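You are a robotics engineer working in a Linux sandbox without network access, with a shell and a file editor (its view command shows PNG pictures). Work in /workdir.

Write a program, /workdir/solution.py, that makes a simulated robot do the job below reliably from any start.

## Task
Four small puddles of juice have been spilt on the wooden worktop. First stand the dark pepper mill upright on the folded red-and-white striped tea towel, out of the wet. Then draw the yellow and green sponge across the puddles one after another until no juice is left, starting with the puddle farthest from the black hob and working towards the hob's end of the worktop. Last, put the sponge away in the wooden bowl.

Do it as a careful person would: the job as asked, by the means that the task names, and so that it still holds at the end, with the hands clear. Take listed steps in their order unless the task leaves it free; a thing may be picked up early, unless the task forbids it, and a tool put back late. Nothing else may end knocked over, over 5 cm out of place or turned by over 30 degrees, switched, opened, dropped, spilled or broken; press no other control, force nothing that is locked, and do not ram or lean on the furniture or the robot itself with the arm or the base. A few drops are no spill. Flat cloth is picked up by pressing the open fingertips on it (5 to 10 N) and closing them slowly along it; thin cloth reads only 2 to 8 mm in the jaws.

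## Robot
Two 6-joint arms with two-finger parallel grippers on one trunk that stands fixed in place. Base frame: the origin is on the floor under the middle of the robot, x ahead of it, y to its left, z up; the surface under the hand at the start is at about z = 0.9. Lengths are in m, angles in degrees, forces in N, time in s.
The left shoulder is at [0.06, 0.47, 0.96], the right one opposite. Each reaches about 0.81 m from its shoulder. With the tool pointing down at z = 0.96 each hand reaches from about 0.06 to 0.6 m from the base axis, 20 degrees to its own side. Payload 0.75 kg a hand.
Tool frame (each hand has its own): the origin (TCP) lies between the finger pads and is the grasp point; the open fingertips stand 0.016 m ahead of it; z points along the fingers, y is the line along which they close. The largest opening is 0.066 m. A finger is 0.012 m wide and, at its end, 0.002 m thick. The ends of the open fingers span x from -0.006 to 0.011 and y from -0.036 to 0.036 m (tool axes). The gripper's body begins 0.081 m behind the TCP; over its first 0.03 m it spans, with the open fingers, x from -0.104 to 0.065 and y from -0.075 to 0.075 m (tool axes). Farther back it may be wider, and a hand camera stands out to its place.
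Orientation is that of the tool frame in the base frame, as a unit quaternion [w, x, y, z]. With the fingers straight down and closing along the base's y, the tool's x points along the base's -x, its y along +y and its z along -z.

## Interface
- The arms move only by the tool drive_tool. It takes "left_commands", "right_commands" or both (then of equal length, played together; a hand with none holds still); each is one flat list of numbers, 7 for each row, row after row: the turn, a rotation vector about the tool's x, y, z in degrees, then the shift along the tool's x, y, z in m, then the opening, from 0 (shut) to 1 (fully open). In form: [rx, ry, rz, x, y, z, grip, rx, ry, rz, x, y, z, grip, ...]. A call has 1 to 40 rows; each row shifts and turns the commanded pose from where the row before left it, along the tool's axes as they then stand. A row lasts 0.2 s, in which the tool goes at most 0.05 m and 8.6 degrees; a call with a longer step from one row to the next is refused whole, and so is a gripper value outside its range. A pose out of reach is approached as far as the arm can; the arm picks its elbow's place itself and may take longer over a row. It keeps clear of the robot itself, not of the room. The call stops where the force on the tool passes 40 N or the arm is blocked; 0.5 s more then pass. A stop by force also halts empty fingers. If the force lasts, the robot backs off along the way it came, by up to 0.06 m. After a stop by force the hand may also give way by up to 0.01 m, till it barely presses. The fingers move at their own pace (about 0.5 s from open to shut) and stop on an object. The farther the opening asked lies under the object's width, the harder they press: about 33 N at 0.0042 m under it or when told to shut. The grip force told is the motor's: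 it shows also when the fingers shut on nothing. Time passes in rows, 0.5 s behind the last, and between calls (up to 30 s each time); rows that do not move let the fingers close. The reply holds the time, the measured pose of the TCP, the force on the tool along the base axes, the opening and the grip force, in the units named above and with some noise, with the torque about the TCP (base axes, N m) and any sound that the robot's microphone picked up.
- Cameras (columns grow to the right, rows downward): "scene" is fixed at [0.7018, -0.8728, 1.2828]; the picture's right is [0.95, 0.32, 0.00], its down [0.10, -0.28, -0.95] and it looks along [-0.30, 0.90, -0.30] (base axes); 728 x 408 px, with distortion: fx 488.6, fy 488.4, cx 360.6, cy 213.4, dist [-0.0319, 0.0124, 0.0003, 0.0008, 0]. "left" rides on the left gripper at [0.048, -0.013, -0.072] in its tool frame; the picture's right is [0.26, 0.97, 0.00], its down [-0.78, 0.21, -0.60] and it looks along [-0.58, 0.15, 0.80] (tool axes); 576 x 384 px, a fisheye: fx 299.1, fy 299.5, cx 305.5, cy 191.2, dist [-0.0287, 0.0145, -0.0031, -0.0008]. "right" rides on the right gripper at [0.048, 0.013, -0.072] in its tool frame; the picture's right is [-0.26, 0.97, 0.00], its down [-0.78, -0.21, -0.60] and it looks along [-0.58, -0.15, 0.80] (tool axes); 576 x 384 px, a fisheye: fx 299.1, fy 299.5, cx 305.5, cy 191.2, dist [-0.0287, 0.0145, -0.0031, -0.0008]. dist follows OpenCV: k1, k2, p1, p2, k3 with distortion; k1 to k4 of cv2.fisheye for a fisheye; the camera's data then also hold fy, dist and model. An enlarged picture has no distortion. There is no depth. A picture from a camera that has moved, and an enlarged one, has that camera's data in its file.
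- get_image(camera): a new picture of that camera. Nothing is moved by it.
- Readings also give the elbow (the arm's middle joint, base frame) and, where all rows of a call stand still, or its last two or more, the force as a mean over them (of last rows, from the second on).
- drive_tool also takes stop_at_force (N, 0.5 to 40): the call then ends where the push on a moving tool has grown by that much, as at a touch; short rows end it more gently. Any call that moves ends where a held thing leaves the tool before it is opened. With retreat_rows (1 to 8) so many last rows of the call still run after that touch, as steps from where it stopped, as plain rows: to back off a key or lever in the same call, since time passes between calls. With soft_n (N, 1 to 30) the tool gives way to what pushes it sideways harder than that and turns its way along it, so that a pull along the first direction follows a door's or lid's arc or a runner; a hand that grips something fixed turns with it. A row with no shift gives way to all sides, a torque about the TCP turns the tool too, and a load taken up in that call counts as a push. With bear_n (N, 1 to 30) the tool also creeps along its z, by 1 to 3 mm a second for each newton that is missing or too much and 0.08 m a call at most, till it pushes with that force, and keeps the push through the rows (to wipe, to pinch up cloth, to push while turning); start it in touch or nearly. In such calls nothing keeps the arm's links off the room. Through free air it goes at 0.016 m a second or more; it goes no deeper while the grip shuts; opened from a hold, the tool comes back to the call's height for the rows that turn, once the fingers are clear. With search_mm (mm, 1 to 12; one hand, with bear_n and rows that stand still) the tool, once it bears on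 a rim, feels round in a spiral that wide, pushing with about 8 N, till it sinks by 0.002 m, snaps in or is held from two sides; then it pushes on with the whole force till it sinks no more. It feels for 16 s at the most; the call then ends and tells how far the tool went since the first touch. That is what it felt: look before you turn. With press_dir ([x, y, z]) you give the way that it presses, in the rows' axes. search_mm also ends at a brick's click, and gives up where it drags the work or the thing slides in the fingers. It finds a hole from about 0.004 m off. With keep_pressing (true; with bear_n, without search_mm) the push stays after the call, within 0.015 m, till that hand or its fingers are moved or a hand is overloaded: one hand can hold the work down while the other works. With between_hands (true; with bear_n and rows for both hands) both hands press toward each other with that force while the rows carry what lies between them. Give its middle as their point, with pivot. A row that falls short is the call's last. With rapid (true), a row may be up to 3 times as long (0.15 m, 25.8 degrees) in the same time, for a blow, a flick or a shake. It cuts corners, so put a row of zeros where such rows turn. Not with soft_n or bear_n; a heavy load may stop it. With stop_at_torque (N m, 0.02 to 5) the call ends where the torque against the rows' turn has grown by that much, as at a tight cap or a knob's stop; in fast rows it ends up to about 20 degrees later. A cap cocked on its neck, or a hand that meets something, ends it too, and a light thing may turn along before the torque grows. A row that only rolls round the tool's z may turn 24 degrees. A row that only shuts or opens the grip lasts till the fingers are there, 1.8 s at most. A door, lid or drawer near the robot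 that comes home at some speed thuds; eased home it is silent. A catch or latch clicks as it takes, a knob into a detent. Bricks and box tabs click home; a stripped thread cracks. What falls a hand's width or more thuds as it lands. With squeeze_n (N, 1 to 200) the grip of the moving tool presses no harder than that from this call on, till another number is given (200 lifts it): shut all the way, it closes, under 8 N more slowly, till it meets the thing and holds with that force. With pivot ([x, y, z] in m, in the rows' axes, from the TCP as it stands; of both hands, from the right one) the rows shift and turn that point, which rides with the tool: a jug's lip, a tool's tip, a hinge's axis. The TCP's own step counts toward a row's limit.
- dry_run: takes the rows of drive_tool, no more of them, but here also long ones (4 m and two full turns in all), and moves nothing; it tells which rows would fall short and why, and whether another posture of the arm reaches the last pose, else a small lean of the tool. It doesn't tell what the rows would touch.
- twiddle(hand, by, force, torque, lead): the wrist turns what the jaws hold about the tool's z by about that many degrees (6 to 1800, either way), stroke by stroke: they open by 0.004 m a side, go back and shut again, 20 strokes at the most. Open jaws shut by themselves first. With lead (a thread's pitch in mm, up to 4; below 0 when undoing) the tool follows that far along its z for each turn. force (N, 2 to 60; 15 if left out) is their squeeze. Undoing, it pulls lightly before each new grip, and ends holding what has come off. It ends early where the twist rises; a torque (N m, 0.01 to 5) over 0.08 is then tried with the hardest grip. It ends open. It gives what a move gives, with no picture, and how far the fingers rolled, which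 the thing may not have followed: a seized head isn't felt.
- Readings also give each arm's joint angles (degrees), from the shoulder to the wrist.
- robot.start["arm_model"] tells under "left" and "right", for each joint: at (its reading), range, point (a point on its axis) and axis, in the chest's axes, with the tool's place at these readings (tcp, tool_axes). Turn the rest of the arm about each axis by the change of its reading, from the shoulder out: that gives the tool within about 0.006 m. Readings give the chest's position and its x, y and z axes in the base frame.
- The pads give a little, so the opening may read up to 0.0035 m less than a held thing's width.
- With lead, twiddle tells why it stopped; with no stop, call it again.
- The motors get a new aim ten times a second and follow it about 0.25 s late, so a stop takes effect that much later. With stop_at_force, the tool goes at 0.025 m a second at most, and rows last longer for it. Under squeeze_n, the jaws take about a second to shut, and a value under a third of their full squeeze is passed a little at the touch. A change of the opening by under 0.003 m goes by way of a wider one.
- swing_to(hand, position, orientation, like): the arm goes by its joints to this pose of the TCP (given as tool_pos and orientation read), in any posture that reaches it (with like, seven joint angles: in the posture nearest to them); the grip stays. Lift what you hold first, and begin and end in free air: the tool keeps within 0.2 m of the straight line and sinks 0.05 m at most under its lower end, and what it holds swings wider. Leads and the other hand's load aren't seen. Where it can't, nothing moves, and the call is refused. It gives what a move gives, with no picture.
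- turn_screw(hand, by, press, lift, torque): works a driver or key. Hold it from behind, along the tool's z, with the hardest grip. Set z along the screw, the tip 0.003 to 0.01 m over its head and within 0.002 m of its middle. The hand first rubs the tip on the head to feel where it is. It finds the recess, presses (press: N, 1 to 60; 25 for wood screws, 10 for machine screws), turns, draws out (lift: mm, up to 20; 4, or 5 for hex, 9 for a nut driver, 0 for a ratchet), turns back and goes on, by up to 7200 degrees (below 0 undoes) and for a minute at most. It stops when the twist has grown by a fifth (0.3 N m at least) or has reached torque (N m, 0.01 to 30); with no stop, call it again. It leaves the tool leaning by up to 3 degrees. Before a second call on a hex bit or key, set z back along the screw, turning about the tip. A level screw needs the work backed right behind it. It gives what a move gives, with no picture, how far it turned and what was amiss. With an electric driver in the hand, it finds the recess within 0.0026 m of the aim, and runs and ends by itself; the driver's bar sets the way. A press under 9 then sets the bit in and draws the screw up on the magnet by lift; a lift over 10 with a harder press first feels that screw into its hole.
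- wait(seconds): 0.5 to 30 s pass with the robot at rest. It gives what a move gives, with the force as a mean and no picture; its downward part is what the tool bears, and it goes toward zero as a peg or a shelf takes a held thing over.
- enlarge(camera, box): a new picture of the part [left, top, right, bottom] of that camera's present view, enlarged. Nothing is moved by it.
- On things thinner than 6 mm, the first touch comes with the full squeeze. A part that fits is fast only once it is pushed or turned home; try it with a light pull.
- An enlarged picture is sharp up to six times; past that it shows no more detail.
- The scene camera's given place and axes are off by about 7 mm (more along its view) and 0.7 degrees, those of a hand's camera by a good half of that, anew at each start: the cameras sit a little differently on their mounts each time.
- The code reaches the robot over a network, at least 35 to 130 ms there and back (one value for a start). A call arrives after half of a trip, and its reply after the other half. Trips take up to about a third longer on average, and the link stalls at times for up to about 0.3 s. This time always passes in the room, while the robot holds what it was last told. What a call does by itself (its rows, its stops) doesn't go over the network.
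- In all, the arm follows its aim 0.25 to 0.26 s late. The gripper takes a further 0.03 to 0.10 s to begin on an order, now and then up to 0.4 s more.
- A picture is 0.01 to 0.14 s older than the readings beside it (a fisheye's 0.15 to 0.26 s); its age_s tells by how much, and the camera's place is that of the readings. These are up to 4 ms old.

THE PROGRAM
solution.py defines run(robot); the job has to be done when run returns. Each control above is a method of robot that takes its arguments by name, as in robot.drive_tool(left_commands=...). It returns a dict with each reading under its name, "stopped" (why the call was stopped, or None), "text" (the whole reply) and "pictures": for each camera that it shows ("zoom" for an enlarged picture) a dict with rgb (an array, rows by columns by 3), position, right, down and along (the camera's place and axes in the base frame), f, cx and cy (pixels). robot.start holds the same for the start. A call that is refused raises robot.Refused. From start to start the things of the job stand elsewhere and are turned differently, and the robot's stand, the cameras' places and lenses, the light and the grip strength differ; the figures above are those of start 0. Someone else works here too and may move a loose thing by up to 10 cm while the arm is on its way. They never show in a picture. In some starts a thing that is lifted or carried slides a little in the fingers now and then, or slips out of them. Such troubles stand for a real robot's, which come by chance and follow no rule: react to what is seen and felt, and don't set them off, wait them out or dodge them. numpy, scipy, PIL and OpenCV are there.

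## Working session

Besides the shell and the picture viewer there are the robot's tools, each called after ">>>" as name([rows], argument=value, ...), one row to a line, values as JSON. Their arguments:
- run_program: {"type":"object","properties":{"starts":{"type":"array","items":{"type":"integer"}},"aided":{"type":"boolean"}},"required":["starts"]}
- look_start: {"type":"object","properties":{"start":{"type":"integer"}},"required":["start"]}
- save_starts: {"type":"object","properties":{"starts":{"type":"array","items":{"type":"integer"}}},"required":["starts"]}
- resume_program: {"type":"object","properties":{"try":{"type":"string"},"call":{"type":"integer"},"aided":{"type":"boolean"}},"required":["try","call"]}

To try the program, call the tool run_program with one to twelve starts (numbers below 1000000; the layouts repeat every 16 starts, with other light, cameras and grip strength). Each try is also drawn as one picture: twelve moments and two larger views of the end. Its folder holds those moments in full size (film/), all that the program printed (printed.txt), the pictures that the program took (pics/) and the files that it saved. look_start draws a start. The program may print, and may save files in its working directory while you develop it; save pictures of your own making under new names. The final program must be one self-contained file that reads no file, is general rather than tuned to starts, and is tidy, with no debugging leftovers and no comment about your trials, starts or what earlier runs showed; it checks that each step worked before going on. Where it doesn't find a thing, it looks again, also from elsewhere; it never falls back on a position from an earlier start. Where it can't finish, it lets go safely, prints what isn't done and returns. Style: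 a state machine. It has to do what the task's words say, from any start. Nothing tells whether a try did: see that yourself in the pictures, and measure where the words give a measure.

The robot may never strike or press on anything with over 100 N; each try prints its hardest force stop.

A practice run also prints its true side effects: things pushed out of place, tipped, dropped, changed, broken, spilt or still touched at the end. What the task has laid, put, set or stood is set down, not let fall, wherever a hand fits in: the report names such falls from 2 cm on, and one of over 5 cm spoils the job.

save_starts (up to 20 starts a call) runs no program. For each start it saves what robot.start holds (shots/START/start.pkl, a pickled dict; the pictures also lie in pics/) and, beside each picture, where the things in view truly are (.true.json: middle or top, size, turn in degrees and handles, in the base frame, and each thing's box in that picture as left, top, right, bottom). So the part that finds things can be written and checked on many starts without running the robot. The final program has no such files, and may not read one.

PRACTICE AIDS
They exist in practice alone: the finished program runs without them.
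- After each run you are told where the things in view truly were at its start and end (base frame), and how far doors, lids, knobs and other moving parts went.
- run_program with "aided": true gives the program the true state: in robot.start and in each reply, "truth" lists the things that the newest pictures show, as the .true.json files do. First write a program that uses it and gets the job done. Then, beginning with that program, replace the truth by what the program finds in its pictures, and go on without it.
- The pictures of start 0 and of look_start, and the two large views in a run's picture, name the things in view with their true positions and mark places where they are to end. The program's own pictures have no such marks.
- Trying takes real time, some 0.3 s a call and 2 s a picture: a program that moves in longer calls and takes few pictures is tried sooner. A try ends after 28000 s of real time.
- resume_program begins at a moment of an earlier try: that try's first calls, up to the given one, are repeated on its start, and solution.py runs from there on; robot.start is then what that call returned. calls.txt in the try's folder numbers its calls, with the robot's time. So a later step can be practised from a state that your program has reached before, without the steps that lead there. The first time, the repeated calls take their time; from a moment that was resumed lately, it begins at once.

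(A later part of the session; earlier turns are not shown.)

View /workdir/w/a.png

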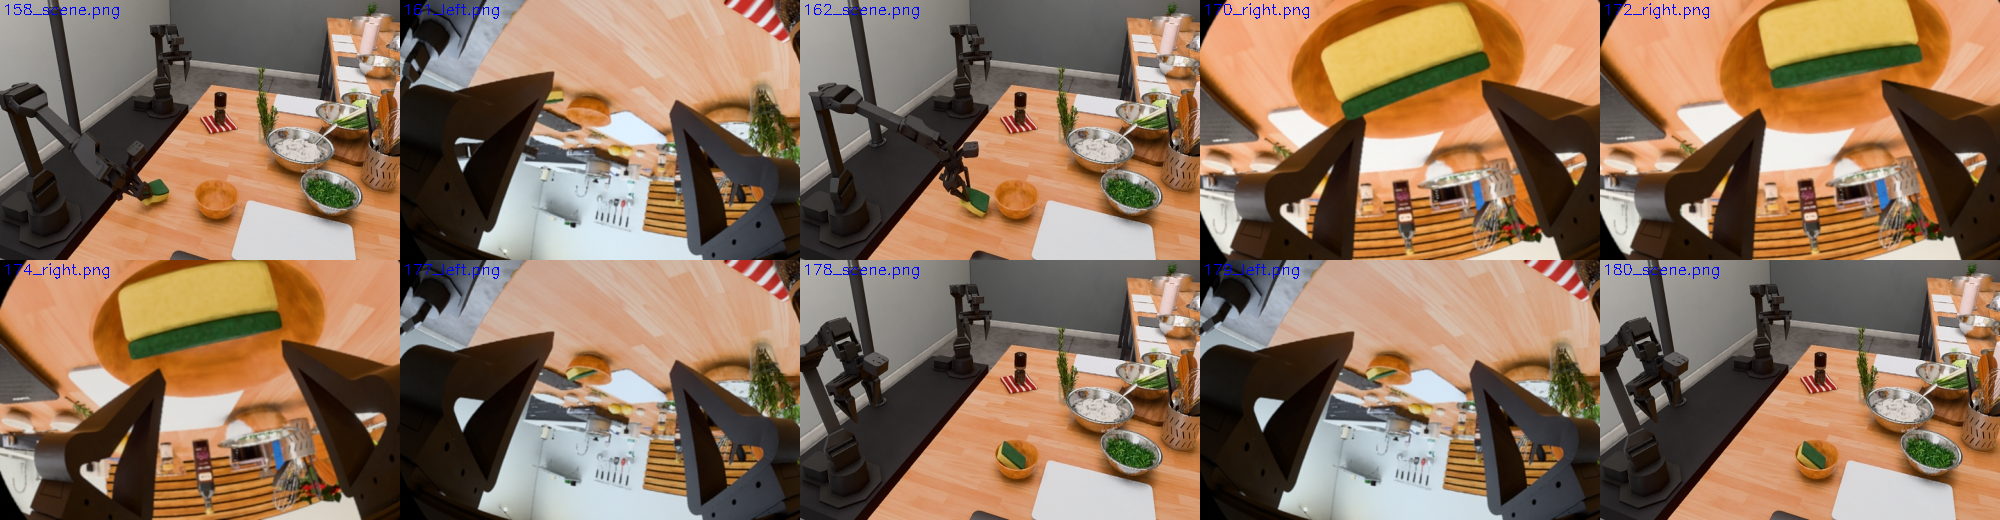

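>>> run_program(starts=[83521,917234,40963,271828,314165,662614,141431,173208,577225,299802,866027,707116])

```text
start 83521: the program ran to its end; ended at 231 s after 160 calls; force stops 0; side effects: none; picture: runs/069_start83521/film.png
truly, at the start (base frame, m): pepper mill middle [0.632, 0.172, 0.937], turned -40.0 degrees; folded tea towel middle [0.466, 0.298, 0.908], turned -144.0 degrees; sponge middle [0.607, -0.064, 0.916]; wooden bowl middle [0.625, -0.279, 0.931], turned 102.0 degrees
truly, at the end (base frame, m): pepper mill middle [0.473, 0.297, 0.954], turned -36.0 degrees; folded tea towel middle [0.466, 0.298, 0.908], turned -144.0 degrees; sponge middle [0.623, -0.284, 0.937]; wooden bowl middle [0.625, -0.279, 0.931], turned 102.0 degrees; head of the pepper mill middle [0.473, 0.297, 1.021], turned to 0.0 degrees (shut 0.0, open 360.0); top of the pepper mill middle [0.473, 0.297, 0.989], turned -36.0 degrees; kitchen scale tare button middle [0.584, -0.625, 0.919], slid to -0.0 (shut 0.0, open 0.002)
truly, parts that move: kitchen scale tare button slides from 0 (shut) to 2 (open) mm: -0 at the start, -0 to -0 on the way, -0 at the end; head of the pepper mill turns from 0 (shut) to 360 (open) degrees: 0 at the start, 0 to 0 on the way, 0 at the end; right double base unit door turns from 0 (shut) to 108 (open) degrees: 0 at the start, 0 to 0 on the way, 0 at the end
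Done.

start 917234: the program ran to its end; ended at 286 s after 182 calls; force stops 0; side effects: none; picture: runs/069_start917234/film.png
truly, at the start (base frame, m): pepper mill middle [0.582, 0.272, 0.937], turned -40.0 degrees; folded tea towel middle [0.314, 0.436, 0.908], turned 119.0 degrees; sponge middle [0.534, 0.118, 0.916]; wooden bowl middle [0.508, -0.27, 0.931], turned 150.0 degrees; head of the pepper mill middle [0.582, 0.272, 1.004], turned to 0.0 degrees (shut 0.0, open 360.0); kitchen scale tare button middle [0.534, -0.525, 0.919], slid to -0.0 (shut 0.0, open 0.002); top of the pepper mill middle [0.582, 0.272, 0.972], turned -40.0 degrees; tied bunch of rosemary middle [0.659, 0.323, 1.055], turned -89.0 degrees; kitchen scale middle [0.62, -0.47, 0.909], turned -90.0 degrees; ramekin middle [0.57, -0.66, 0.923], turned -90.0 degrees; faceted glass middle [0.672, 0.313, 0.948], turned -40.0 degrees
truly, at the end (base frame, m): pepper mill middle [0.314, 0.44, 0.954], turned -26.0 degrees; folded tea towel middle [0.314, 0.436, 0.908], turned 119.0 degrees; sponge middle [0.5, -0.269, 0.941]; wooden bowl middle [0.508, -0.27, 0.931], turned 150.0 degrees; head of the pepper mill middle [0.314, 0.44, 1.021], turned to 0.0 degrees (shut 0.0, open 360.0); top of the pepper mill middle [0.314, 0.44, 0.989], turned -26.0 degrees; kitchen scale tare button middle [0.534, -0.525, 0.919], slid to -0.0 (shut 0.0, open 0.002); ramekin middle [0.57, -0.66, 0.923], turned -90.0 degrees; kitchen scale middle [0.62, -0.47, 0.909], turned -90.0 degrees
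truly, parts that move: head of the pepper mill turns from 0 (shut) to 360 (open) degrees: 0 at the start, 0 to 0 on the way, 0 at the end; kitchen scale tare button slides from 0 (shut) to 2 (open) mm: -0 at the start, -0 to -0 on the way, -0 at the end; right double base unit door turns from 0 (shut) to 108 (open) degrees: 0 at the start, 0 to 0 on the way, 0 at the end
Done.

start 40963: the program ran to its end; ended at 250 s after 176 calls; force stops 0; side effects: none; picture: runs/069_start40963/film.png
truly, at the start (base frame, m): pepper mill middle [0.582, 0.122, 0.937], turned -40.0 degrees; folded tea towel middle [0.386, 0.285, 0.908], turned -151.0 degrees; sponge middle [0.581, -0.177, 0.916]; wooden bowl middle [0.566, -0.352, 0.931], turned -98.0 degrees; head of the pepper mill middle [0.582, 0.122, 1.004], turned to 0.0 degrees (shut 0.0, open 360.0)
truly, at the end (base frame, m): pepper mill middle [0.39, 0.281, 0.954], turned -37.0 degrees; folded tea towel middle [0.386, 0.285, 0.908], turned -151.0 degrees; sponge middle [0.558, -0.347, 0.94]; wooden bowl middle [0.566, -0.352, 0.931], turned -98.0 degrees; head of the pepper mill middle [0.39, 0.281, 1.021], turned to -0.0 degrees (shut 0.0, open 360.0); kitchen scale tare button middle [0.534, -0.675, 0.919], slid to -0.0 (shut 0.0, open 0.002)
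truly, parts that move: head of the pepper mill turns from 0 (shut) to 360 (open) degrees: 0 at the start, 0 to 0 on the way, -0 at the end; kitchen scale tare button slides from 0 (shut) to 2 (open) mm: -0 at the start, -0 to -0 on the way, -0 at the end; right double base unit door turns from 0 (shut) to 108 (open) degrees: 0 at the start, 0 to 0 on the way, 0 at the end
Done.

start 271828: the program ran to its end; ended at 256 s after 176 calls; force stops 0; side effects: none; picture: runs/069_start271828/film.png
truly, at the start (base frame, m): pepper mill middle [0.582, 0.272, 0.937], turned -40.0 degrees; folded tea towel middle [0.395, 0.482, 0.908], turned 166.0 degrees; sponge middle [0.596, -0.048, 0.916]; wooden bowl middle [0.572, -0.246, 0.931], turned -86.0 degrees
truly, at the end (base frame, m): pepper mill middle [0.384, 0.481, 0.954], turned -17.0 degrees; folded tea towel middle [0.395, 0.482, 0.908], turned 166.0 degrees; sponge middle [0.572, -0.248, 0.937]; wooden bowl middle [0.572, -0.246, 0.931], turned -86.0 degrees; head of the pepper mill middle [0.384, 0.481, 1.021], turned to 0.0 degrees (shut 0.0, open 360.0); kitchen scale tare button middle [0.534, -0.525, 0.919], slid to -0.0 (shut 0.0, open 0.002); ramekin middle [0.57, -0.66, 0.923], turned -90.0 degrees
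truly, parts that move: head of the pepper mill turns from 0 (shut) to 360 (open) degrees: 0 at the start, 0 to 0 on the way, 0 at the end; kitchen scale tare button slides from 0 (shut) to 2 (open) mm: -0 at the start, -0 to -0 on the way, -0 at the end; right double base unit door turns from 0 (shut) to 108 (open) degrees: 0 at the start, 0 to 0 on the way, 0 at the end
Done.

start 314165: the program ran to its end; ended at 238 s after 163 calls; force stops 0; side effects: none; picture: runs/069_start314165/film.png
truly, at the start (base frame, m): pepper mill middle [0.582, 0.222, 0.937], turned -40.0 degrees; folded tea towel middle [0.403, 0.397, 0.908], turned 19.0 degrees; sponge middle [0.551, 0.038, 0.916]; wooden bowl middle [0.509, -0.316, 0.931], turned 139.0 degrees
truly, at the end (base frame, m): pepper mill middle [0.41, 0.395, 0.954], turned -28.0 degrees; folded tea towel middle [0.403, 0.397, 0.908], turned 19.0 degrees; sponge middle [0.506, -0.318, 0.938]; wooden bowl middle [0.509, -0.316, 0.931], turned 138.0 degrees; head of the pepper mill middle [0.41, 0.395, 1.021], turned to -0.0 degrees (shut 0.0, open 360.0); kitchen scale tare button middle [0.534, -0.575, 0.919], slid to -0.0 (shut 0.0, open 0.002); kitchen scale middle [0.62, -0.52, 0.909], turned -90.0 degrees; ramekin middle [0.57, -0.71, 0.923], turned -90.0 degrees
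truly, parts that move: kitchen scale tare button slides from 0 (shut) to 2 (open) mm: -0 at the start, -0 to -0 on the way, -0 at the end; head of the pepper mill turns from 0 (shut) to 360 (open) degrees: 0 at the start, 0 to 0 on the way, -0 at the end; right double base unit door turns from 0 (shut) to 108 (open) degrees: 0 at the start, 0 to 0 on the way, 0 at the end
Done.

start 662614: the program ran to its end; ended at 272 s after 183 calls; force stops 0; side effects: none; picture: runs/069_start662614/film.png
truly, at the start (base frame, m): pepper mill middle [0.632, 0.172, 0.937], turned -40.0 degrees; folded tea towel middle [0.355, 0.323, 0.908], turned -15.0 degrees; sponge middle [0.64, 0.052, 0.916]; wooden bowl middle [0.618, -0.358, 0.931], turned -89.0 degrees
truly, at the end (base frame, m): pepper mill middle [0.35, 0.323, 0.954], turned -40.0 degrees; folded tea towel middle [0.355, 0.323, 0.908], turned -15.0 degrees; sponge middle [0.614, -0.349, 0.942]; wooden bowl middle [0.618, -0.358, 0.931], turned -89.0 degrees; head of the pepper mill middle [0.35, 0.323, 1.021], turned to 0.0 degrees (shut 0.0, open 360.0); kitchen scale tare button middle [0.584, -0.625, 0.919], slid to -0.0 (shut 0.0, open 0.002)
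truly, parts that move: head of the pepper mill turns from 0 (shut) to 360 (open) degrees: 0 at the start, 0 to 0 on the way, 0 at the end; kitchen scale tare button slides from 0 (shut) to 2 (open) mm: -0 at the start, -0 to -0 on the way, -0 at the end; right double base unit door turns from 0 (shut) to 108 (open) degrees: 0 at the start, 0 to 0 on the way, 0 at the end; top drawer slides from 0 (shut) to 495 (open) mm: 0 at the start, 0 to 0 on the way, 0 at the end
Done.

start 141431: the program ran to its end; ended at 254 s after 172 calls; force stops 0; side effects: none; picture: runs/069_start141431/film.png
truly, at the start (base frame, m): pepper mill middle [0.582, 0.222, 0.937], turned -40.0 degrees; folded tea towel middle [0.423, 0.383, 0.908], turned 159.0 degrees; sponge middle [0.577, -0.051, 0.916]; wooden bowl middle [0.585, -0.23, 0.931], turned -90.0 degrees
truly, at the end (base frame, m): pepper mill middle [0.427, 0.38, 0.954], turned -29.0 degrees; folded tea towel middle [0.423, 0.383, 0.908], turned 159.0 degrees; sponge middle [0.584, -0.235, 0.938]; wooden bowl middle [0.585, -0.23, 0.931], turned -90.0 degrees; head of the pepper mill middle [0.427, 0.38, 1.021], turned to -0.0 degrees (shut 0.0, open 360.0); kitchen scale tare button middle [0.534, -0.575, 0.919], slid to -0.0 (shut 0.0, open 0.002); kitchen scale middle [0.62, -0.52, 0.909], turned -90.0 degrees; ramekin middle [0.57, -0.71, 0.923], turned -90.0 degrees
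truly, parts that move: head of the pepper mill turns from 0 (shut) to 360 (open) degrees: 0 at the start, 0 to 0 on the way, -0 at the end; kitchen scale tare button slides from 0 (shut) to 2 (open) mm: -0 at the start, -0 to -0 on the way, -0 at the end; right double base unit door turns from 0 (shut) to 108 (open) degrees: 0 at the start, 0 to 0 on the way, 0 at the end
Done.

start 173208: the program ran to its end; ended at 251 s after 157 calls; force stops 0; side effects: none; picture: runs/069_start173208/film.png
truly, at the start (base frame, m): pepper mill middle [0.582, 0.122, 0.937], turned -40.0 degrees; folded tea towel middle [0.401, 0.2, 0.908], turned 118.0 degrees; sponge middle [0.622, -0.183, 0.916]; wooden bowl middle [0.575, -0.37, 0.931], turned -173.0 degrees; head of the pepper mill middle [0.582, 0.122, 1.004], turned to 0.0 degrees (shut 0.0, open 360.0)
truly, at the end (base frame, m): pepper mill middle [0.398, 0.198, 0.954], turned -45.0 degrees; folded tea towel middle [0.401, 0.2, 0.908], turned 118.0 degrees; sponge middle [0.572, -0.371, 0.937]; wooden bowl middle [0.575, -0.37, 0.931], turned -173.0 degrees; head of the pepper mill middle [0.398, 0.198, 1.021], turned to 0.0 degrees (shut 0.0, open 360.0); kitchen scale tare button middle [0.534, -0.675, 0.919], slid to -0.0 (shut 0.0, open 0.002)
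truly, parts that move: head of the pepper mill turns from 0 (shut) to 360 (open) degrees: 0 at the start, 0 to 0 on the way, 0 at the end; kitchen scale tare button slides from 0 (shut) to 2 (open) mm: -0 at the start, -0 to -0 on the way, -0 at the end; right double base unit door turns from 0 (shut) to 108 (open) degrees: 0 at the start, 0 to 0 on the way, 0 at the end
Done.

start 577225: the program ran to its end; ended at 264 s after 172 calls; force stops 0; side effects: none; picture: runs/069_start577225/film.png
truly, at the start (base frame, m): pepper mill middle [0.582, 0.122, 0.937], turned -40.0 degrees; folded tea towel middle [0.409, 0.296, 0.908], turned 23.0 degrees; sponge middle [0.563, -0.11, 0.916]; wooden bowl middle [0.471, -0.399, 0.931], turned -3.0 degrees; head of the pepper mill middle [0.582, 0.122, 1.004], turned to 0.0 degrees (shut 0.0, open 360.0)
truly, at the end (base frame, m): pepper mill middle [0.412, 0.293, 0.954], turned -36.0 degrees; folded tea towel middle [0.409, 0.296, 0.908], turned 23.0 degrees; sponge middle [0.473, -0.398, 0.937]; wooden bowl middle [0.471, -0.399, 0.931], turned -3.0 degrees; head of the pepper mill middle [0.412, 0.293, 1.021], turned to -0.6 degrees (shut 0.0, open 360.0); top of the pepper mill middle [0.412, 0.293, 0.989], turned -36.0 degrees; kitchen scale tare button middle [0.534, -0.675, 0.919], slid to -0.0 (shut 0.0, open 0.002)
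truly, parts that move: head of the pepper mill turns from 0 (shut) to 360 (open) degrees: 0 at the start, -0.6 to 0 on the way, -0.6 at the end; kitchen scale tare button slides from 0 (shut) to 2 (open) mm: -0 at the start, -0 to -0 on the way, -0 at the end; right double base unit door turns from 0 (shut) to 108 (open) degrees: 0 at the start, 0 to 0 on the way, 0 at the end
Done.

start 299802: the program ran to its end; ended at 245 s after 171 calls; force stops 0; side effects: none; picture: runs/069_start299802/film.png
truly, at the start (base frame, m): pepper mill middle [0.582, 0.222, 0.937], turned -40.0 degrees; folded tea towel middle [0.335, 0.4, 0.908], turned -99.0 degrees; sponge middle [0.541, -0.086, 0.916]; wooden bowl middle [0.489, -0.314, 0.931], turned 101.0 degrees
truly, at the end (base frame, m): pepper mill middle [0.342, 0.399, 0.954], turned -29.0 degrees; folded tea towel middle [0.335, 0.4, 0.908], turned -99.0 degrees; sponge middle [0.484, -0.316, 0.94]; wooden bowl middle [0.49, -0.314, 0.931], turned 101.0 degrees; head of the pepper mill middle [0.342, 0.399, 1.021], turned to -0.0 degrees (shut 0.0, open 360.0); kitchen scale tare button middle [0.534, -0.575, 0.919], slid to -0.0 (shut 0.0, open 0.002); kitchen scale middle [0.62, -0.52, 0.909], turned -90.0 degrees; ramekin middle [0.57, -0.71, 0.923], turned -90.0 degrees
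truly, parts that move: head of the pepper mill turns from 0 (shut) to 360 (open) degrees: 0 at the start, 0 to 0 on the way, -0 at the end; kitchen scale tare button slides from 0 (shut) to 2 (open) mm: -0 at the start, -0 to -0 on the way, -0 at the end; right double base unit door turns from 0 (shut) to 108 (open) degrees: 0 at the start, 0 to 0 on the way, 0 at the end
Done.

start 866027: the program ran to its end; ended at 255 s after 176 calls; force stops 0; side effects: none; picture: runs/069_start866027/film.png
truly, at the start (base frame, m): pepper mill middle [0.582, 0.272, 0.937], turned -40.0 degrees; folded tea towel middle [0.357, 0.408, 0.908], turned -158.0 degrees; sponge middle [0.618, 0.003, 0.916]; wooden bowl middle [0.584, -0.244, 0.931], turned -89.0 degrees
truly, at the end (base frame, m): pepper mill middle [0.363, 0.404, 0.954], turned -31.0 degrees; folded tea towel middle [0.357, 0.408, 0.908], turned -158.0 degrees; sponge middle [0.584, -0.244, 0.941]; wooden bowl middle [0.594, -0.239, 0.931], turned -79.0 degrees; head of the pepper mill middle [0.363, 0.404, 1.021], turned to 0.0 degrees (shut 0.0, open 360.0); kitchen scale tare button middle [0.534, -0.525, 0.919], slid to -0.0 (shut 0.0, open 0.002); ramekin middle [0.57, -0.66, 0.923], turned -90.0 degrees; kitchen scale middle [0.62, -0.47, 0.909], turned -90.0 degrees
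truly, parts that move: head of the pepper mill turns from 0 (shut) to 360 (open) degrees: 0 at the start, 0 to 0 on the way, 0 at the end; kitchen scale tare button slides from 0 (shut) to 2 (open) mm: -0 at the start, -0 to -0 on the way, -0 at the end; right double base unit door turns from 0 (shut) to 108 (open) degrees: 0 at the start, 0 to 0 on the way, 0 at the end
Done.

start 707116: the program ran to its end; ended at 268 s after 184 calls; force stops 0; side effects: none; picture: runs/069_start707116/film.png
truly, at the start (base frame, m): pepper mill middle [0.582, 0.222, 0.937], turned -40.0 degrees; folded tea towel middle [0.38, 0.301, 0.908], turned 75.0 degrees; sponge middle [0.63, 0.003, 0.916]; wooden bowl middle [0.564, -0.306, 0.931], turned -41.0 degrees
truly, at the end (base frame, m): pepper mill middle [0.387, 0.299, 0.954], turned -43.0 degrees; folded tea towel middle [0.38, 0.301, 0.908], turned 75.0 degrees; sponge middle [0.563, -0.307, 0.937]; wooden bowl middle [0.564, -0.306, 0.931], turned -41.0 degrees; head of the pepper mill middle [0.387, 0.299, 1.021], turned to -0.0 degrees (shut 0.0, open 360.0); kitchen scale tare button middle [0.534, -0.575, 0.919], slid to -0.0 (shut 0.0, open 0.002); ramekin middle [0.57, -0.71, 0.923], turned -90.0 degrees; kitchen scale middle [0.62, -0.52, 0.909], turned -90.0 degrees
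truly, parts that move: kitchen scale tare button slides from 0 (shut) to 2 (open) mm: -0 at the start, -0 to -0 on the way, -0 at the end; head of the pepper mill turns from 0 (shut) to 360 (open) degrees: 0 at the start, 0 to 0 on the way, -0 at the end; right double base unit door turns from 0 (shut) to 108 (open) degrees: 0 at the start, 0 to 0 on the way, 0 at the end
Done.
```

```bash
cd /workdir; cat src/10_geometry.py src/20_view.py src/30_worktop.py | grep -v '^ *dbg('
```

```text
# ---------------------------------------------------------------- geometry

def unit(v):
    return v / np.linalg.norm(v, axis=-1, keepdims=True)


def level(angle):
    """The level unit vector with that heading (degrees)."""
    return np.array([np.cos(np.radians(angle)), np.sin(np.radians(angle)), 0.0])


def heading_of(v):
    return float(np.degrees(np.arctan2(v[1], v[0])))


def wrapped(angle, period=360.0):
    return (angle + period / 2) % period - period / 2


def span(a, b):
    """The level distance between two points."""
    return float(np.hypot(a[0] - b[0], a[1] - b[1]))


def at_height(point, z):
    return np.array([point[0], point[1], z], float)


def turn(vector):
    return Rotation.from_rotvec(vector).as_matrix()


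def turn_of(matrix):
    return Rotation.from_matrix(matrix).as_rotvec()


class Pose(NamedTuple):
    p: np.ndarray
    R: np.ndarray

    @staticmethod
    def aimed(point, heading, tilt):
        """A tool pose: jaws level, fingers leaning by tilt from straight down toward heading."""
        axes = Rotation.from_euler("ZY", [heading, 180 - tilt], degrees=True).as_matrix()
        return Pose(np.array(point, float), axes)

    @property
    def heading(self):
        return heading_of(np.cross(self.R[:, 1], UP))

    @property
    def tilt(self):
        return float(np.degrees(np.arctan2(self.R[:, 2] @ level(self.heading), -self.R[2, 2])))

    def drawn_back(self, back, up):
        return self.shifted(up * UP - back * level(self.heading))

    def __matmul__(self, other):
        return Pose(self.p + self.R @ other.p, self.R @ other.R)

    def inverse(self):
        return Pose(-self.R.T @ self.p, self.R.T)

    def place(self, points):
        return np.asarray(points, float) @ self.R.T + self.p

    def local(self, points):
        return (points - self.p) @ self.R

    def shifted(self, shift):
        return Pose(self.p + shift, self.R)

    def toward(self, other, share):
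        return Pose(self.p + share * (other.p - self.p),
                    self.R @ turn(share * turn_of(self.R.T @ other.R)))

    def apart(self, other):
        """Distance (m) and angle (degrees) to another pose."""
        angle = np.degrees(np.linalg.norm(turn_of(self.R.T @ other.R)))
        return float(np.linalg.norm(other.p - self.p)), float(angle)


class Chain:
    """An arm with a turning base, shoulder, elbow and a three-joint wrist."""

    def __init__(self, model, chest):
        points = np.array(model["point"], float)
        self.shoulder = points[1] + chest
        self.upper = np.linalg.norm(points[3] - points[1])
        self.fore = np.linalg.norm(points[5] - points[3])
        self.hand = np.linalg.norm(model["tcp"] - points[5])

    def wrist(self, pose):
        return pose.p - self.hand * pose.R[:, 2]

    def stretch(self, pose):
        return float(np.linalg.norm(self.wrist(pose) - self.shoulder))

    def drawn_in(self, pose, stretch):
        """The pose, moved toward the shoulder if it stretches the arm farther than this."""
        return pose.shifted(max(self.stretch(pose) - stretch, 0) * unit(self.shoulder - self.wrist(pose)))

    def posture(self, pose):
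        """Angles (rad), axes and pivots of the six joints that give this tool pose."""
        wrist = self.wrist(pose)
        line = wrist - self.shoulder
        a, b = self.upper, self.fore
        c = np.clip(np.linalg.norm(line), 0.02, a + b - 1e-6)
        yaw = np.arctan2(line[1], line[0])
        out = level(np.degrees(yaw))
        across = np.cross(UP, out)
        rise = np.arctan2(line[2], line @ out) + np.arccos((a * a + c * c - b * b) / (2 * a * c))
        elbow = self.shoulder + a * (np.cos(rise) * out + np.sin(rise) * UP)
        forearm, fingers = unit(wrist - elbow), pose.R[:, 2]
        hinge = unit(np.cross(forearm, fingers))

        def about(axis, u, v):
            return np.arctan2(np.cross(u, v) @ axis, u @ v)

        angles = np.array([yaw, np.pi / 2 - rise, np.arccos((c * c - a * a - b * b) / (2 * a * b)),
                           about(forearm, across, hinge), about(hinge, forearm, fingers),
                           about(fingers, hinge, pose.R[:, 1])])
        axes = np.array([UP, across, across, forearm, hinge, fingers])
        return angles, axes, np.array([self.shoulder, self.shoulder, elbow, wrist, wrist, wrist])

    def bent(self, pose, change, posture=None):
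        """The tool pose after the joints have turned by change (rad)."""
        _, axes, pivots = posture or self.posture(pose)
        p, R = pose
        for step, pivot in zip(turn(axes * change[:, None])[::-1], pivots[::-1]):
            p, R = pivot + step @ (p - pivot), step @ R
        return Pose(p, R)


# ---------------------------------------------------------------- pictures

class View:
    """A picture with its lens and the camera's pose, as given and as corrected."""

    def __init__(self, picture):
        self.rgb = np.ascontiguousarray(picture["rgb"])
        u, _, v = np.linalg.svd(np.array([picture[k] for k in ("right", "down", "along")], float).T)
        self.given = self.pose = Pose(np.array(picture["position"], float), u @ v)
        self.focal = np.array([picture["f"], picture.get("fy", picture["f"])])
        self.centre = np.array([picture["cx"], picture["cy"]])
        self.fisheye = picture.get("model") == "fisheye"
        self.dist = np.array(picture.get("dist", [0.0] * 5), float)
        self.blind = np.zeros(self.rgb.shape[:2], bool)
        smooth = cv2.GaussianBlur(self.rgb.astype(np.float32), (0, 0), 0.8) + 1.0
        self.red, self.green, self.blue = cv2.split(smooth)

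    def lens(self, points):
        """Pixels of points given in the camera's frame; far outside for those it cannot see."""
        x, y, z = np.moveaxis(points, -1, 0)
        k = self.dist
        if self.fisheye:
            radius = np.hypot(x, y) + 1e-9
            angle = np.arctan2(radius, z)
            t = angle * angle
            scale = angle * (1 + t * (k[0] + t * (k[1] + t * (k[2] + t * k[3])))) / radius
            x, y, seen = x * scale, y * scale, angle < 1.3
        else:
            depth = np.maximum(z, 1e-3)
            x, y = x / depth, y / depth
            seen = (z > 1e-3) & (x * x + y * y < 2)
            t = np.minimum(x * x + y * y, 2)
            scale = 1 + t * (k[0] + t * (k[1] + t * k[4]))
            x, y = (x * scale + 2 * k[2] * x * y + k[3] * (t + 2 * x * x),
                    y * scale + 2 * k[3] * x * y + k[2] * (t + 2 * y * y))
        return np.where(seen[..., None], np.stack([x, y], -1) * self.focal + self.centre, -1e3)

    def pixels(self, points):
        return self.lens(self.pose.local(points))

    def sample(self, image, points, outside=0.0):
        """Values of an image of this picture's size at the pixels of points (rows x columns x 3)."""
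        where = self.pixels(points).astype(np.float32)
        parts = [cv2.remap(image.astype(np.float32), where[i:i + 30000], None, cv2.INTER_LINEAR,
                           borderMode=cv2.BORDER_CONSTANT, borderValue=outside)
                 for i in range(0, len(where), 30000)]
        return np.concatenate(parts)

    def sees(self, points):
        return self.sample(~self.blind, points) > 0.99

    def hide(self, points, radii):
        """Disregard what lies behind these balls."""
        mask = self.blind.astype(np.uint8)
        sizes = radii / np.linalg.norm(points - self.pose.p, axis=1) * self.focal[0]
        for (u, v), size in zip(self.pixels(points).tolist(), sizes):
            cv2.circle(mask, (round(u), round(v)), int(min(size, 400)), 1, -1)
        self.blind = mask > 0

    def cover(self, corners):
        """Disregard what lies behind this convex body."""
        pixels = self.pixels(corners)
        pixels = pixels[pixels[:, 0] > -1e3].astype(np.int32)
        if len(pixels) > 2:
            self.blind = cv2.fillConvexPoly(self.blind.astype(np.uint8), cv2.convexHull(pixels), 1) > 0

    def box(self, point, radius):
        """The part of the picture that shows this much around a point."""
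        rows, columns = self.blind.shape
        half = radius / np.linalg.norm(point - self.pose.p) * self.focal[0] * np.array([1, rows / columns])
        half = np.minimum(half, [columns / 2, rows / 2])
        middle = np.clip(self.pixels(point), half, [columns, rows] - half)
        return np.r_[middle - half, middle + half].astype(int).tolist()

    def wood(self):
        r, g, b = self.red, self.green, self.blue
        return (r > 110) & (g > 0.5 * r) & ((g < 0.97 * r) | (r > 250)) & (b < g - 4) & (b > 0.25 * r) & ~self.blind

    @cached_property
    def tones(self):
        """Log of red, green and blue over those of the wood, which takes out light and colour cast."""
        wood = self.wood()
        if wood.sum() < 500:
            wood = ~self.blind
        paleness = 1 + max(np.median(self.blue[wood]) - 148, 0) / 60    # over-exposure washes the colours out
        return [paleness * np.log(channel / np.median(channel[wood])) for channel in (self.red, self.green, self.blue)]


def blur(image, sigma):
    return cv2.GaussianBlur(image.astype(np.float32), (0, 0), sigma)


def disc(radius):
    return cv2.getStructuringElement(cv2.MORPH_ELLIPSE, (2 * radius + 1, 2 * radius + 1))


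def grown(mask, radius):
    return cv2.dilate(mask.astype(np.uint8), disc(radius)) > 0


def shrunk(mask, radius):
    return cv2.erode(mask.astype(np.uint8), disc(radius)) > 0


def blobs(mask, least):
    """The connected parts of a mask with at least so many pixels, the largest first."""
    count, labels, stats, _ = cv2.connectedComponentsWithStats(mask.astype(np.uint8))
    order = sorted(range(1, count), key=lambda i: -stats[i, cv2.CC_STAT_AREA])
    return [labels == i for i in order if stats[i, cv2.CC_STAT_AREA] >= least]


def plane(centre, reach, step, z):
    """A square grid of points on a level plane."""
    half_x, half_y = np.broadcast_to(reach, 2)
    x, y = np.meshgrid(centre[0] + np.arange(-half_x, half_x + step / 2, step),
                       centre[1] + np.arange(-half_y, half_y + step / 2, step), indexing="ij")
    return np.stack([x, y, np.full_like(x, z)], -1)


# ---------------------------------------------------------------- the worktop's grain as a map

class Worktop:
    """A top-down mosaic of the wood grain. A picture that is laid on it gives its camera's true pose."""

    STEP = 0.0015
    PATCH = 16

    def __init__(self):
        self.points = plane(WORK_CENTRE, WORK_REACH, self.STEP, TOP)
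        self.total = np.zeros(self.points.shape[:2], np.float32)
        self.count = np.zeros_like(self.total)

    def grain(self, view):
        """The picture's grain as seen from above, evened out in contrast, and where it holds."""
        distance = np.linalg.norm(self.points - view.pose.p, axis=-1)
        sharp = distance ** 2 / max(view.pose.p[2] - TOP, 1e-3) / view.focal[0] < 0.006
        layers = np.dstack([np.log(view.green + view.blue), shrunk(view.wood(), 3)])
        shade, wood = cv2.split(view.sample(layers, self.points))
        valid = ((wood > 0.99) & sharp).astype(np.float32)

        def mean(image, sigma):
            return blur(image * valid, sigma) / (blur(valid, sigma) + 1e-6)

        detail = (mean(shade, 0.8) - mean(shade, 5)) * valid
        return np.tanh(detail / (1.5 * np.sqrt(mean(detail ** 2, 8)) + 0.0045)), valid

    def matches(self, first, second, search):
        """Places of patches of the first grain, their places in the second, and each match's weight."""
        (a, valid_a), (b, valid_b) = first, second
        half, side = self.PATCH, 2 * self.PATCH + 1
        shared = cv2.blur(valid_a * valid_b, (side, side))
        energy = cv2.boxFilter(b * b, -1, (side, side), normalize=False)
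        edge, found = half + search, []
        for i, j in np.argwhere(shared[edge:-edge:half, edge:-edge:half] > 0.7) * half + edge:
            patch = a[i - half:i + half + 1, j - half:j + half + 1]
            own = (patch * patch).sum() + 1e-6
            score = cv2.matchTemplate(b[i - edge:i + edge + 1, j - edge:j + edge + 1], patch, cv2.TM_CCORR)
            near = energy[i - search:i + search + 1, j - search:j + search + 1]
            score /= np.sqrt(own * np.maximum(0.3 * own, near))
            u, v = np.unravel_index(score.argmax(), score.shape)
            if score[u, v] < 0.55 or min(u, v) == 0 or max(u, v) == 2 * search:
                continue
            q = score[u - 1:u + 2, v - 1:v + 2]
            skew = (q[0, 2] + q[2, 0] - q[0, 0] - q[2, 2]) / 4
            curve = np.array([[2 * q[1, 1] - q[0, 1] - q[2, 1], skew], [skew, 2 * q[1, 1] - q[1, 0] - q[1, 2]]])
            if np.linalg.eigvalsh(curve)[0] < 0.003:
                continue
            fine = np.linalg.solve(curve, [(q[2, 1] - q[0, 1]) / 2, (q[1, 2] - q[1, 0]) / 2])
            if np.abs(fine).max() < 1.5:
                shift = np.append(fine + [u - search, v - search], 0) * self.STEP
                weight = np.linalg.cholesky(curve / (1.05 - q[1, 1])).T / self.STEP
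                found.append((self.points[i, j], self.points[i, j] + shift, weight))
        return found

    @staticmethod
    def adjust(poses, priors, pairs, slack):
        """Move the cameras till matched rays meet on the worktop. Returns the poses and each one's support.

        priors holds (pose, spread in m, spread in rad) for each camera, and pairs holds
        (camera, other camera, ray, other ray, weight) with the rays in the cameras' frames.
        """
        count = len(poses)
        if not pairs:
            return poses, np.zeros(count, int)
        one, two, ray_one, ray_two, weight = (np.array(column) for column in zip(*pairs))
        p, R = np.array([pose.p for pose in poses]), np.array([pose.R for pose in poses])
        prior_p, prior_R = (np.array([prior[0][k] for prior in priors]) for k in (0, 1))
        firmness = np.repeat([prior[1:] for prior in priors], 3).astype(float) ** -2
        slots = np.hstack([one[:, None] * 6 + np.arange(6), two[:, None] * 6 + np.arange(6)])

        def landing(index, rays):
            ray = np.einsum("nij,nj->ni", R[index], rays)
            ray *= ((TOP - p[index, 2]) / ray[:, 2])[:, None]
            slide = np.eye(3)[:2] - (ray[:, :2] / ray[:, 2:])[:, :, None] * UP
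            swing = np.cross(np.eye(3), ray[:, None]).transpose(0, 2, 1)
            return (p[index] + ray)[:, :2], np.concatenate([slide, slide @ swing], 2)

        for widening in np.maximum(1, np.linspace(4, -1.5, 15)):
            (a, slope_a), (b, slope_b) = landing(one, ray_one), landing(two, ray_two)
            miss = np.einsum("nij,nj->ni", weight, a - b)
            size = np.linalg.norm(miss, axis=1)
            trust = (1 + (size / (slack * widening)) ** 2) ** -2 / slack ** 2
            slope = weight @ np.concatenate([slope_a, -slope_b], 2)
            normal = np.diag(firmness)
            pull = firmness * np.hstack([p - prior_p, turn_of(R @ prior_R.transpose(0, 2, 1))]).ravel()
            np.add.at(normal, (slots[:, :, None], slots[:, None]), np.einsum("n,nki,nkj->nij", trust, slope, slope))
            np.add.at(pull, slots, np.einsum("n,nki,nk->ni", trust, slope, miss))
            step = -np.linalg.solve(normal, pull).reshape(count, 6)
            p, R = p + step[:, :3], turn(step[:, 3:]) @ R
        good = size < 0.6
        support = np.bincount(np.r_[one[good], two[good]], minlength=count)
        return [Pose(*pose) for pose in zip(p, R)], support

    def join(self, views):
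        """Make the poses of overlapping views agree with one another. Returns each view's support."""
        priors = [(view.given, 0.008, 0.06 if view.fisheye else 0.012) for view in views]
        for search, slack in ((30, 3.0), (14, 1.2), (5, 0.5)):
            grains = [self.grain(view) for view in views]
            pairs = [(i, j, views[i].pose.local(a), views[j].pose.local(b), weight)
                     for i, j in combinations(range(len(views)), 2)
                     for a, b, weight in self.matches(grains[i], grains[j], search)]
            poses, support = self.adjust([view.pose for view in views], priors, pairs, slack)
            for view, pose in zip(views, poses):
                view.pose = pose
        return support

    def add(self, view):
        grain, valid = self.grain(view)
        self.total += grain
        self.count += valid

    def locate(self, view):
        """Correct a view's roughly known pose against the mosaic. Returns whether that worked."""
        mosaic = self.total / np.maximum(self.count, 1), (self.count > 0).astype(np.float32)
        above, guess = Pose(UP * (TOP + 1), np.eye(3)), view.pose
        priors = [(guess, 0.003, 0.012), (above, 1e-7, 1e-7)]
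        for search, slack in ((10, 1.0), (4, 0.4)):
            pairs = [(0, 1, view.pose.local(a), above.local(b), weight)
                     for a, b, weight in self.matches(self.grain(view), mosaic, search)]
            (view.pose, _), support = self.adjust([view.pose, above], priors, pairs, slack)
        found = support[0] >= max(12, 0.6 * len(pairs))
        if not found:
            view.pose = guess
        return found
```

```bash
cd /workdir; cat src/50_find.py | grep -v '^ *dbg('; grep -n "dbg\|peek\|truth\|open(" solution.py
```

```text
# ---------------------------------------------------------------- finding things

def ramp(value, low, high):
    return np.clip((value - low) / (high - low), 0, 1)


def darkness(view):
    red, green, _ = view.tones
    return ramp(np.maximum(red, green - 0.2), -0.5, -1.9)


def greenness(view):
    red, green, _ = view.tones
    return ramp(green - red, 0.3, 0.75)


def green_or_yellow(view):
    red, green, blue = view.tones
    return (green > red) & (2 * green - red - blue > 0.3) & ~view.blind


def brownness(view):
    red, green, blue = view.tones
    return ramp(red - blue, 0.12, 0.45) * ramp(green - red, 0.15, 0.0) * ramp(red, -1.0, -0.6)


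def brown_or_sponge(view):
    return np.maximum(brownness(view), grown(green_or_yellow(view), 2))


def stripes(view):
    """Red, and what lies between it."""
    red, green, blue = view.tones
    redness = ramp(red - green, 0.3, 0.65) * ramp(red, -1.3, -0.9) * ramp(blue - green, -0.15, 0.1)
    return cv2.morphologyEx(redness * ~view.blind, cv2.MORPH_CLOSE, disc(13))


def stack(*layers):
    """Corners of a convex body made of level rounded rectangles: (length, width, corner radius, height)."""
    arc = np.radians(np.arange(0, 360, 10) + 5)
    rim = np.stack([np.cos(arc), np.sin(arc)], -1)
    return np.concatenate([np.c_[np.sign(rim) * [a / 2 - r, b / 2 - r] + r * rim, np.full(len(arc), z)]
                           for a, b, r, z in layers])


def round_stack(*layers):
    return stack(*[(2 * r, 2 * r, r, z) for r, z in layers])


class Shape(NamedTuple):
    """A kind of thing: the room it takes, and the corners and colour of the part that is looked for."""
    name: str
    size: tuple         # length, width, corner radius, height
    corners: np.ndarray
    colour: Callable
    shaded: float = 0.0     # below this height its outline is lost in its shadow

    @property
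    def height(self):
        return self.size[3]

    @property
    def round(self):
        return self.size[0] == 2 * self.size[2]


class Sighting(NamedTuple):
    shape: Shape
    p: np.ndarray       # the middle of its foot
    yaw: float          # the heading of its long axis
    quality: float = 0.0

    @property
    def pose(self):
        return Pose(self.p, turn(np.radians(self.yaw) * UP))

    def beside(self, points):
        """How far points lie outside its footprint."""
        length, width, radius, _ = self.shape.size
        over = np.abs(self.pose.local(points)[..., :2]) - [length / 2 - radius, width / 2 - radius]
        return np.linalg.norm(np.maximum(over, 0), axis=-1) + np.minimum(over.max(-1), 0) - radius

    def envelope(self, margin):
        length, width, radius, height = self.shape.size
        return self.pose.place(stack(*[(length + 2 * margin, width + 2 * margin, radius + margin, z)
                                       for z in (0.0, height + margin)]))

    def clearance(self, points):
        return np.maximum(self.beside(points), points[..., 2] - self.p[2] - self.shape.height)


MILL = Shape("pepper mill", (0.06, 0.06, 0.03, 0.13),
             round_stack((0.0294, 0.0813), (0.0294, 0.127), (0.0275, 0.129)), darkness)
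TOWEL = Shape("tea towel", (0.155, 0.155, 0.005, 0.017),
              stack((0.146, 0.146, 0.005, 0.006), (0.144, 0.144, 0.005, 0.014)), stripes)
SPONGE = Shape("sponge", (0.09, 0.06, 0.008, 0.032),
               stack((0.089, 0.059, 0.008, 0.026), (0.089, 0.059, 0.008, 0.032)), greenness)
TUMBLED_SPONGES = [Shape("sponge", (length, width, 0.008, height),       # upside down, on its side, on its end
                         stack((length, width, 0.006, 0.002), (length, width, 0.006, height)), green_or_yellow)
                   for length, width, height in ((0.09, 0.06, 0.032), (0.09, 0.032, 0.06), (0.06, 0.032, 0.09))]
BOWL = Shape("bowl", (0.15, 0.15, 0.075, 0.062),
             round_stack((0.035, 0.0), (0.055, 0.015), (0.068, 0.038), (0.073, 0.061)), brownness, 0.05)
FILLED_BOWL = BOWL._replace(colour=brown_or_sponge)


def outline(corners, eye, count=72):
    """Points evenly along a convex body's outline as seen from eye, and the outward normals there."""
    along = unit(corners.mean(0) - eye)
    right = unit(np.cross(along, UP + [1e-3, 0, 0]))
    seen = (corners - eye) @ np.array([right, np.cross(along, right), along]).T
    flat = seen[:, :2] / np.maximum(seen[:, 2:], 1e-3)
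    hull = cv2.convexHull(flat.astype(np.float32), returnPoints=False).ravel()
    hull = np.append(hull, hull[0])
    length = np.append(0, np.cumsum(np.linalg.norm(np.diff(flat[hull], axis=0), axis=1)))
    marks = (np.arange(count) + 0.5) * length[-1] / count
    edge = np.searchsorted(length, marks) - 1
    a, b = corners[hull[edge]], corners[hull[edge + 1]]
    points = a + (b - a) * ((marks - length[edge]) / (length[edge + 1] - length[edge]))[:, None]
    normals = unit(np.cross(b - a, points - eye))
    return points, normals * np.sign(((points - corners.mean(0)) * normals).sum(1))[:, None]


def edges_near(view, image, points, normals, reach):
    """How far out along each normal the image drops, whether it does so, and whether that can be seen."""
    offsets = np.linspace(-1.5 * reach, 1.5 * reach, 31)
    line = points[:, None] + offsets[:, None] * normals[:, None]
    profile = view.sample(image, line)
    drop = profile[:, :-4] - profile[:, 4:]
    peak = np.argmax(drop * (1 - 0.3 * (offsets[2:-2] / reach) ** 2), 1)[:, None]
    weight = np.maximum(drop, 0) ** 2 * (np.abs(np.arange(27) - peak) <= 4) + 1e-12
    found = profile[:, :12].max(1) - profile[:, -12:].min(1) > 0.25
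    seen = view.sees(line)[:, 4:-4].all(1)
    return (weight @ offsets[2:-2]) / weight.sum(1), found & seen & (drop.max(1) > 0.08), seen


def robust_step(rows, softnesses, spread, taken=0.0):
    """The step that best meets rows of slopes and misses, outliers aside, and keeps all steps within their spread."""
    slopes, misses, step = rows[:, :-1], rows[:, -1], np.zeros(len(spread))
    for softness in softnesses:
        weighted = slopes.T / (1 + ((misses - slopes @ step) / softness) ** 2)
        step = np.linalg.solve(weighted @ slopes + np.diag(spread ** -2), weighted @ misses - taken / spread ** 2)
    return step


def fit_outline(guess, views, images):
    """Slide and turn a thing on its level till its outline lies on the pictures' edges."""
    shape = guess.shape
    for reach in np.geomspace(0.18 * shape.size[1] + 0.004, 0.004, 5).tolist() + [0.004]:
        rows, fill, total = [], [], 0
        for view, image in zip(views, images):
            corners = guess.pose.place(shape.corners)
            pixel = np.linalg.norm(corners.mean(0) - view.pose.p) / view.focal[0]
            points, normals = outline(corners, view.pose.p)
            shift, found, seen = edges_near(view, image, points, normals, max(reach, 3 * pixel))
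            seen &= points[:, 2] - guess.p[2] > shape.shaded
            swing = (np.cross(UP, points - guess.p) * normals).sum(1) * (not shape.round)
            rows.append(np.c_[normals[:, :2], swing, shift][found & seen] / (0.0006 + pixel))
            fill += list(view.sample(image, (0.7 * points + 0.3 * corners.mean(0))[None])[0, seen])
            total += seen.sum()
        rows = np.concatenate(rows)
        if len(rows) < 15:
            return guess._replace(quality=0.0)
        step = robust_step(rows, (400 * reach, 200 * reach, 150 * reach), np.array([0.01, 0.01, 1 / 0.3]))
        matched = (np.abs(rows[:, 3] - rows[:, :3] @ step) < 1.5).sum()
        guess = Sighting(shape, guess.p + [step[0], step[1], 0], guess.yaw + np.degrees(step[2]),
                         float(matched / max(total, 40) * np.mean(fill)))
    return guess


def within_reach(points):
    return np.all(np.abs(points[..., :2] - WORK_CENTRE) < WORK_REACH, -1)


def find(shape, views, centre=WORK_CENTRE, reach=WORK_REACH, base=TOP):
    """The best place for a thing of this shape on the level base, or None. Right at centre a faint match will do."""
    images = [shape.colour(view) for view in views]
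    grid = plane(centre, reach, 0.006, base)
    middle = shape.corners.mean(0)
    radius = np.abs(shape.corners[:, 1]).max()
    core = [middle + 0.6 * radius * level(angle) for angle in range(0, 360, 60)]
    ring = [middle + 1.9 * radius * level(angle) for angle in range(0, 360, 45)]
    score, seen = np.zeros(grid.shape[:2]), np.zeros(grid.shape[:2])
    for view, image in zip(views, images):
        layers = np.dstack([image * ~view.blind, ~view.blind])
        inside, outside = (np.mean([view.sample(layers, grid + p) for p in part], 0) for part in (core, ring))
        score += inside[..., 0] - 0.6 * outside[..., 0] * inside[..., 1]
        seen += inside[..., 1]
    score /= seen + 0.4
    peaks = (score >= cv2.dilate(score, disc(4))) & (score > 0.15) & within_reach(grid)
    places = [at_height(centre, base), *grid[peaks][np.argsort(-score[peaks])][:5]]
    fits = [fit_outline(Sighting(shape, place, yaw), views, images)
            for place in places for yaw in ((0,) if shape.round else range(0, 180, 36))]
    best = max(fits, key=lambda fit: fit.quality)
    fits += [fit_outline(best._replace(p=best.p + 0.008 * level(angle)), views, images) for angle in range(0, 360, 90)]
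    best = max(fits, key=lambda fit: fit.quality)
    return best if within_reach(best.p) and best.quality >= (0.22 if span(best.p, centre) < 0.01 else 0.35) else None


def band_edge(eye, angle):
    """The near side of the edge between the mill's bright band and black head, and its normals as seen from eye."""
    rim = np.array([level(heading_of(eye) + part) for part in np.linspace(-angle, angle, 25)])
    points = 0.0297 * rim + MILL.corners[0, 2] * UP
    return points, unit(np.cross(points - eye, np.cross(UP, rim)))


def mill_slide(view, tool, hold):
    """The held mill's pose in the tool's frame if it has slid or swung from this one, else None.

    The place of the band's edge tells how high the mill hangs, and its curve how it leans.
    """
    spread = np.array([0.04, 0.3, 0.008, 0.002, 0.03])     # of its turn about x and y and of its shift
    foot, rises = tool @ hold, np.arange(-0.07, 0.03, 0.001)
    side = band_edge(foot.local(view.pose.p), 24)[0] + rises[:, None, None] * UP
    light = np.median(view.sample(np.log(view.red), foot.place(side)), 1)
    contrast = [light[i - 4:i - 1].min() - light[i + 2:i + 16].max() for i in range(4, len(light) - 16)]
    if max(contrast) < 0.6:
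        return None
    change = rough = np.array([0, 0, 0, 0, rises[4 + np.argmax(contrast)]])
    pivot = foot.local(tool.p)

    def moved(change):
        swing = turn([*change[:2], 0])
        return hold @ Pose(pivot + swing @ (change[2:] - pivot), swing)

    for angle, reach in [(30, 0.004), (42, 0.004)] + [(55, 0.003)] * 3 + [(55, 0.002)] * 8:
        foot = tool @ moved(change)
        points, normals = band_edge(foot.local(view.pose.p), angle)
        shift, found, _ = edges_near(view, -view.red / 100, foot.place(points), normals @ foot.R.T, reach)
        slopes = np.c_[np.cross(points - foot.local(tool.p), normals)[:, :2], normals]
        change = change + robust_step(np.c_[slopes, shift][found] / 0.0003, (20, 6, 2, 1.5), spread, change)
    if np.mean(found & (np.abs(shift) < 0.0005)) < 0.6:
        change = rough
    return moved(change) if abs(change[4]) > 0.004 or abs(np.degrees(change[1])) > 5 else None


def sponge_stayed(views, near):
    """Whether between two pictures the sponge has kept its place near this point, and not ridden with the camera."""
    def overlap(first, second):
        return (np.sum(first & second) + 40) / (np.sum(first | second) + 40)

    def on_level(height):
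        grid = plane(near, 0.07, 0.002, near[2] + height)
        seen = views[0].sees(grid) & views[1].sees(grid)
        return overlap(*(seen & (view.sample(greenness(view), grid) > 0.5) for view in views))

    in_picture = overlap(*(np.any(blobs(shrunk(green_or_yellow(view), 2), 1)[:1], 0) for view in views))
    return in_picture < 0.7 and max(map(on_level, np.arange(-0.006, 0.04, 0.006))) > 0.8


def standing_out(view, weights, least, grid, step):
    """Where on a level grid this mix of the tones exceeds that of the wood around, and where wood is seen."""
    red, green, blue = view.tones
    plain = ~view.blind & (red > -0.45) & (np.abs(green - red) < 0.3) & (blue - red < 0.35)
    tint, seen = cv2.split(view.sample(np.dstack([np.dstack(view.tones) @ weights, shrunk(plain, 2)]), grid))
    seen = seen > 0.99
    if not seen.any():
        return seen, seen
    tint = np.where(seen, tint - np.median(tint[seen]), 0)
    around = cv2.medianBlur(np.clip(128 + 200 * tint, 0, 255).astype(np.uint8), 2 * int(0.045 / step) + 1)
    return binary_fill_holes(seen & (tint - (around - 128.0) / 200 > least)), seen


def find_puddles(views, things):
    """The points of each puddle, the plainest first. Views agree on it, and dry wood lies all round it."""
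    step = 0.002
    grid = plane(WORK_CENTRE, WORK_REACH, step, TOP)
    yellower = (-0.8, 1.8, -1.0), 0.085
    wet, plain, seen = np.sum([(*standing_out(view, *yellower, grid, step), view.sees(grid)) for view in views], 0)
    agreed = binary_fill_holes(shrunk(grown((wet >= 2) & (wet >= 0.25 * plain), 2), 2))
    found = []
    for part in blobs(grown(shrunk(agreed, 3), 5) & agreed, 0.0005 / step ** 2):
        ring = grown(part, 9) & ~grown(part, 3)
        dry = (plain - wet)[ring].sum() / seen[ring].sum()
        puddle = grid[part]
        if dry > 0.7 and np.ptp(puddle, axis=0).max() < 0.085 and all(
                thing.beside(puddle.mean(0)) > 0.02 for thing in things):
            found.append((dry * plain[part].sum() / seen[part].sum(), puddle))
    return [puddle for _, puddle in sorted(found, key=lambda entry: -entry[0])]


def juice_left(view, puddle):
    """The points about a puddle that are still wet, not merely damp; None if not all of it is in view."""
    step = 0.001
    grid = plane(puddle.mean(0), 0.08, step, TOP)
    distance = KDTree(puddle).query(grid)[0]
    duller = (-1.0, 0.3, -0.13), 0.07
    wet, seen = standing_out(view, *duller, grid, step)
    if seen[distance < 0.003].mean() < 0.95:
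        return None
    parts = blobs(wet & (distance < 0.012), 8)
    return np.concatenate([grid[:0, 0]] + [grid[part] for part in parts if shrunk(part, 1).any()])


def find_hob(views):
    """The middle of the largest black patch between the worktop's two ends, or None."""
    grid = plane((0.9, 0.0), (0.6, 1.3), 0.01, TOP + 0.01)

    def layers(view):
        red, green, blue = view.tones
        wood = (red > -0.45) & (np.abs(green - red) < 0.15) & (np.abs(blue - red) < 0.3)
        return cv2.split(view.sample(np.dstack([red < -0.7, wood, np.ones_like(wood)]) * ~view.blind[..., None], grid))

    dark, wood, seen = np.sum([layers(view) for view in views], 0)
    front = grid[:, 0, 0] < WORK_CENTRE[0] + 0.2
    wooden = (wood > 0.5 * seen)[front].mean(0, keepdims=True) > 0.45
    between_ends = np.any(blobs(shrunk(grown(wooden, 8), 10), 1)[:1], 0)
    black = blobs(shrunk((dark > 0.6 * seen) & (seen > 0.9) & between_ends, 4), 40)
    return grid[black[0]].mean(0) if black else None
```

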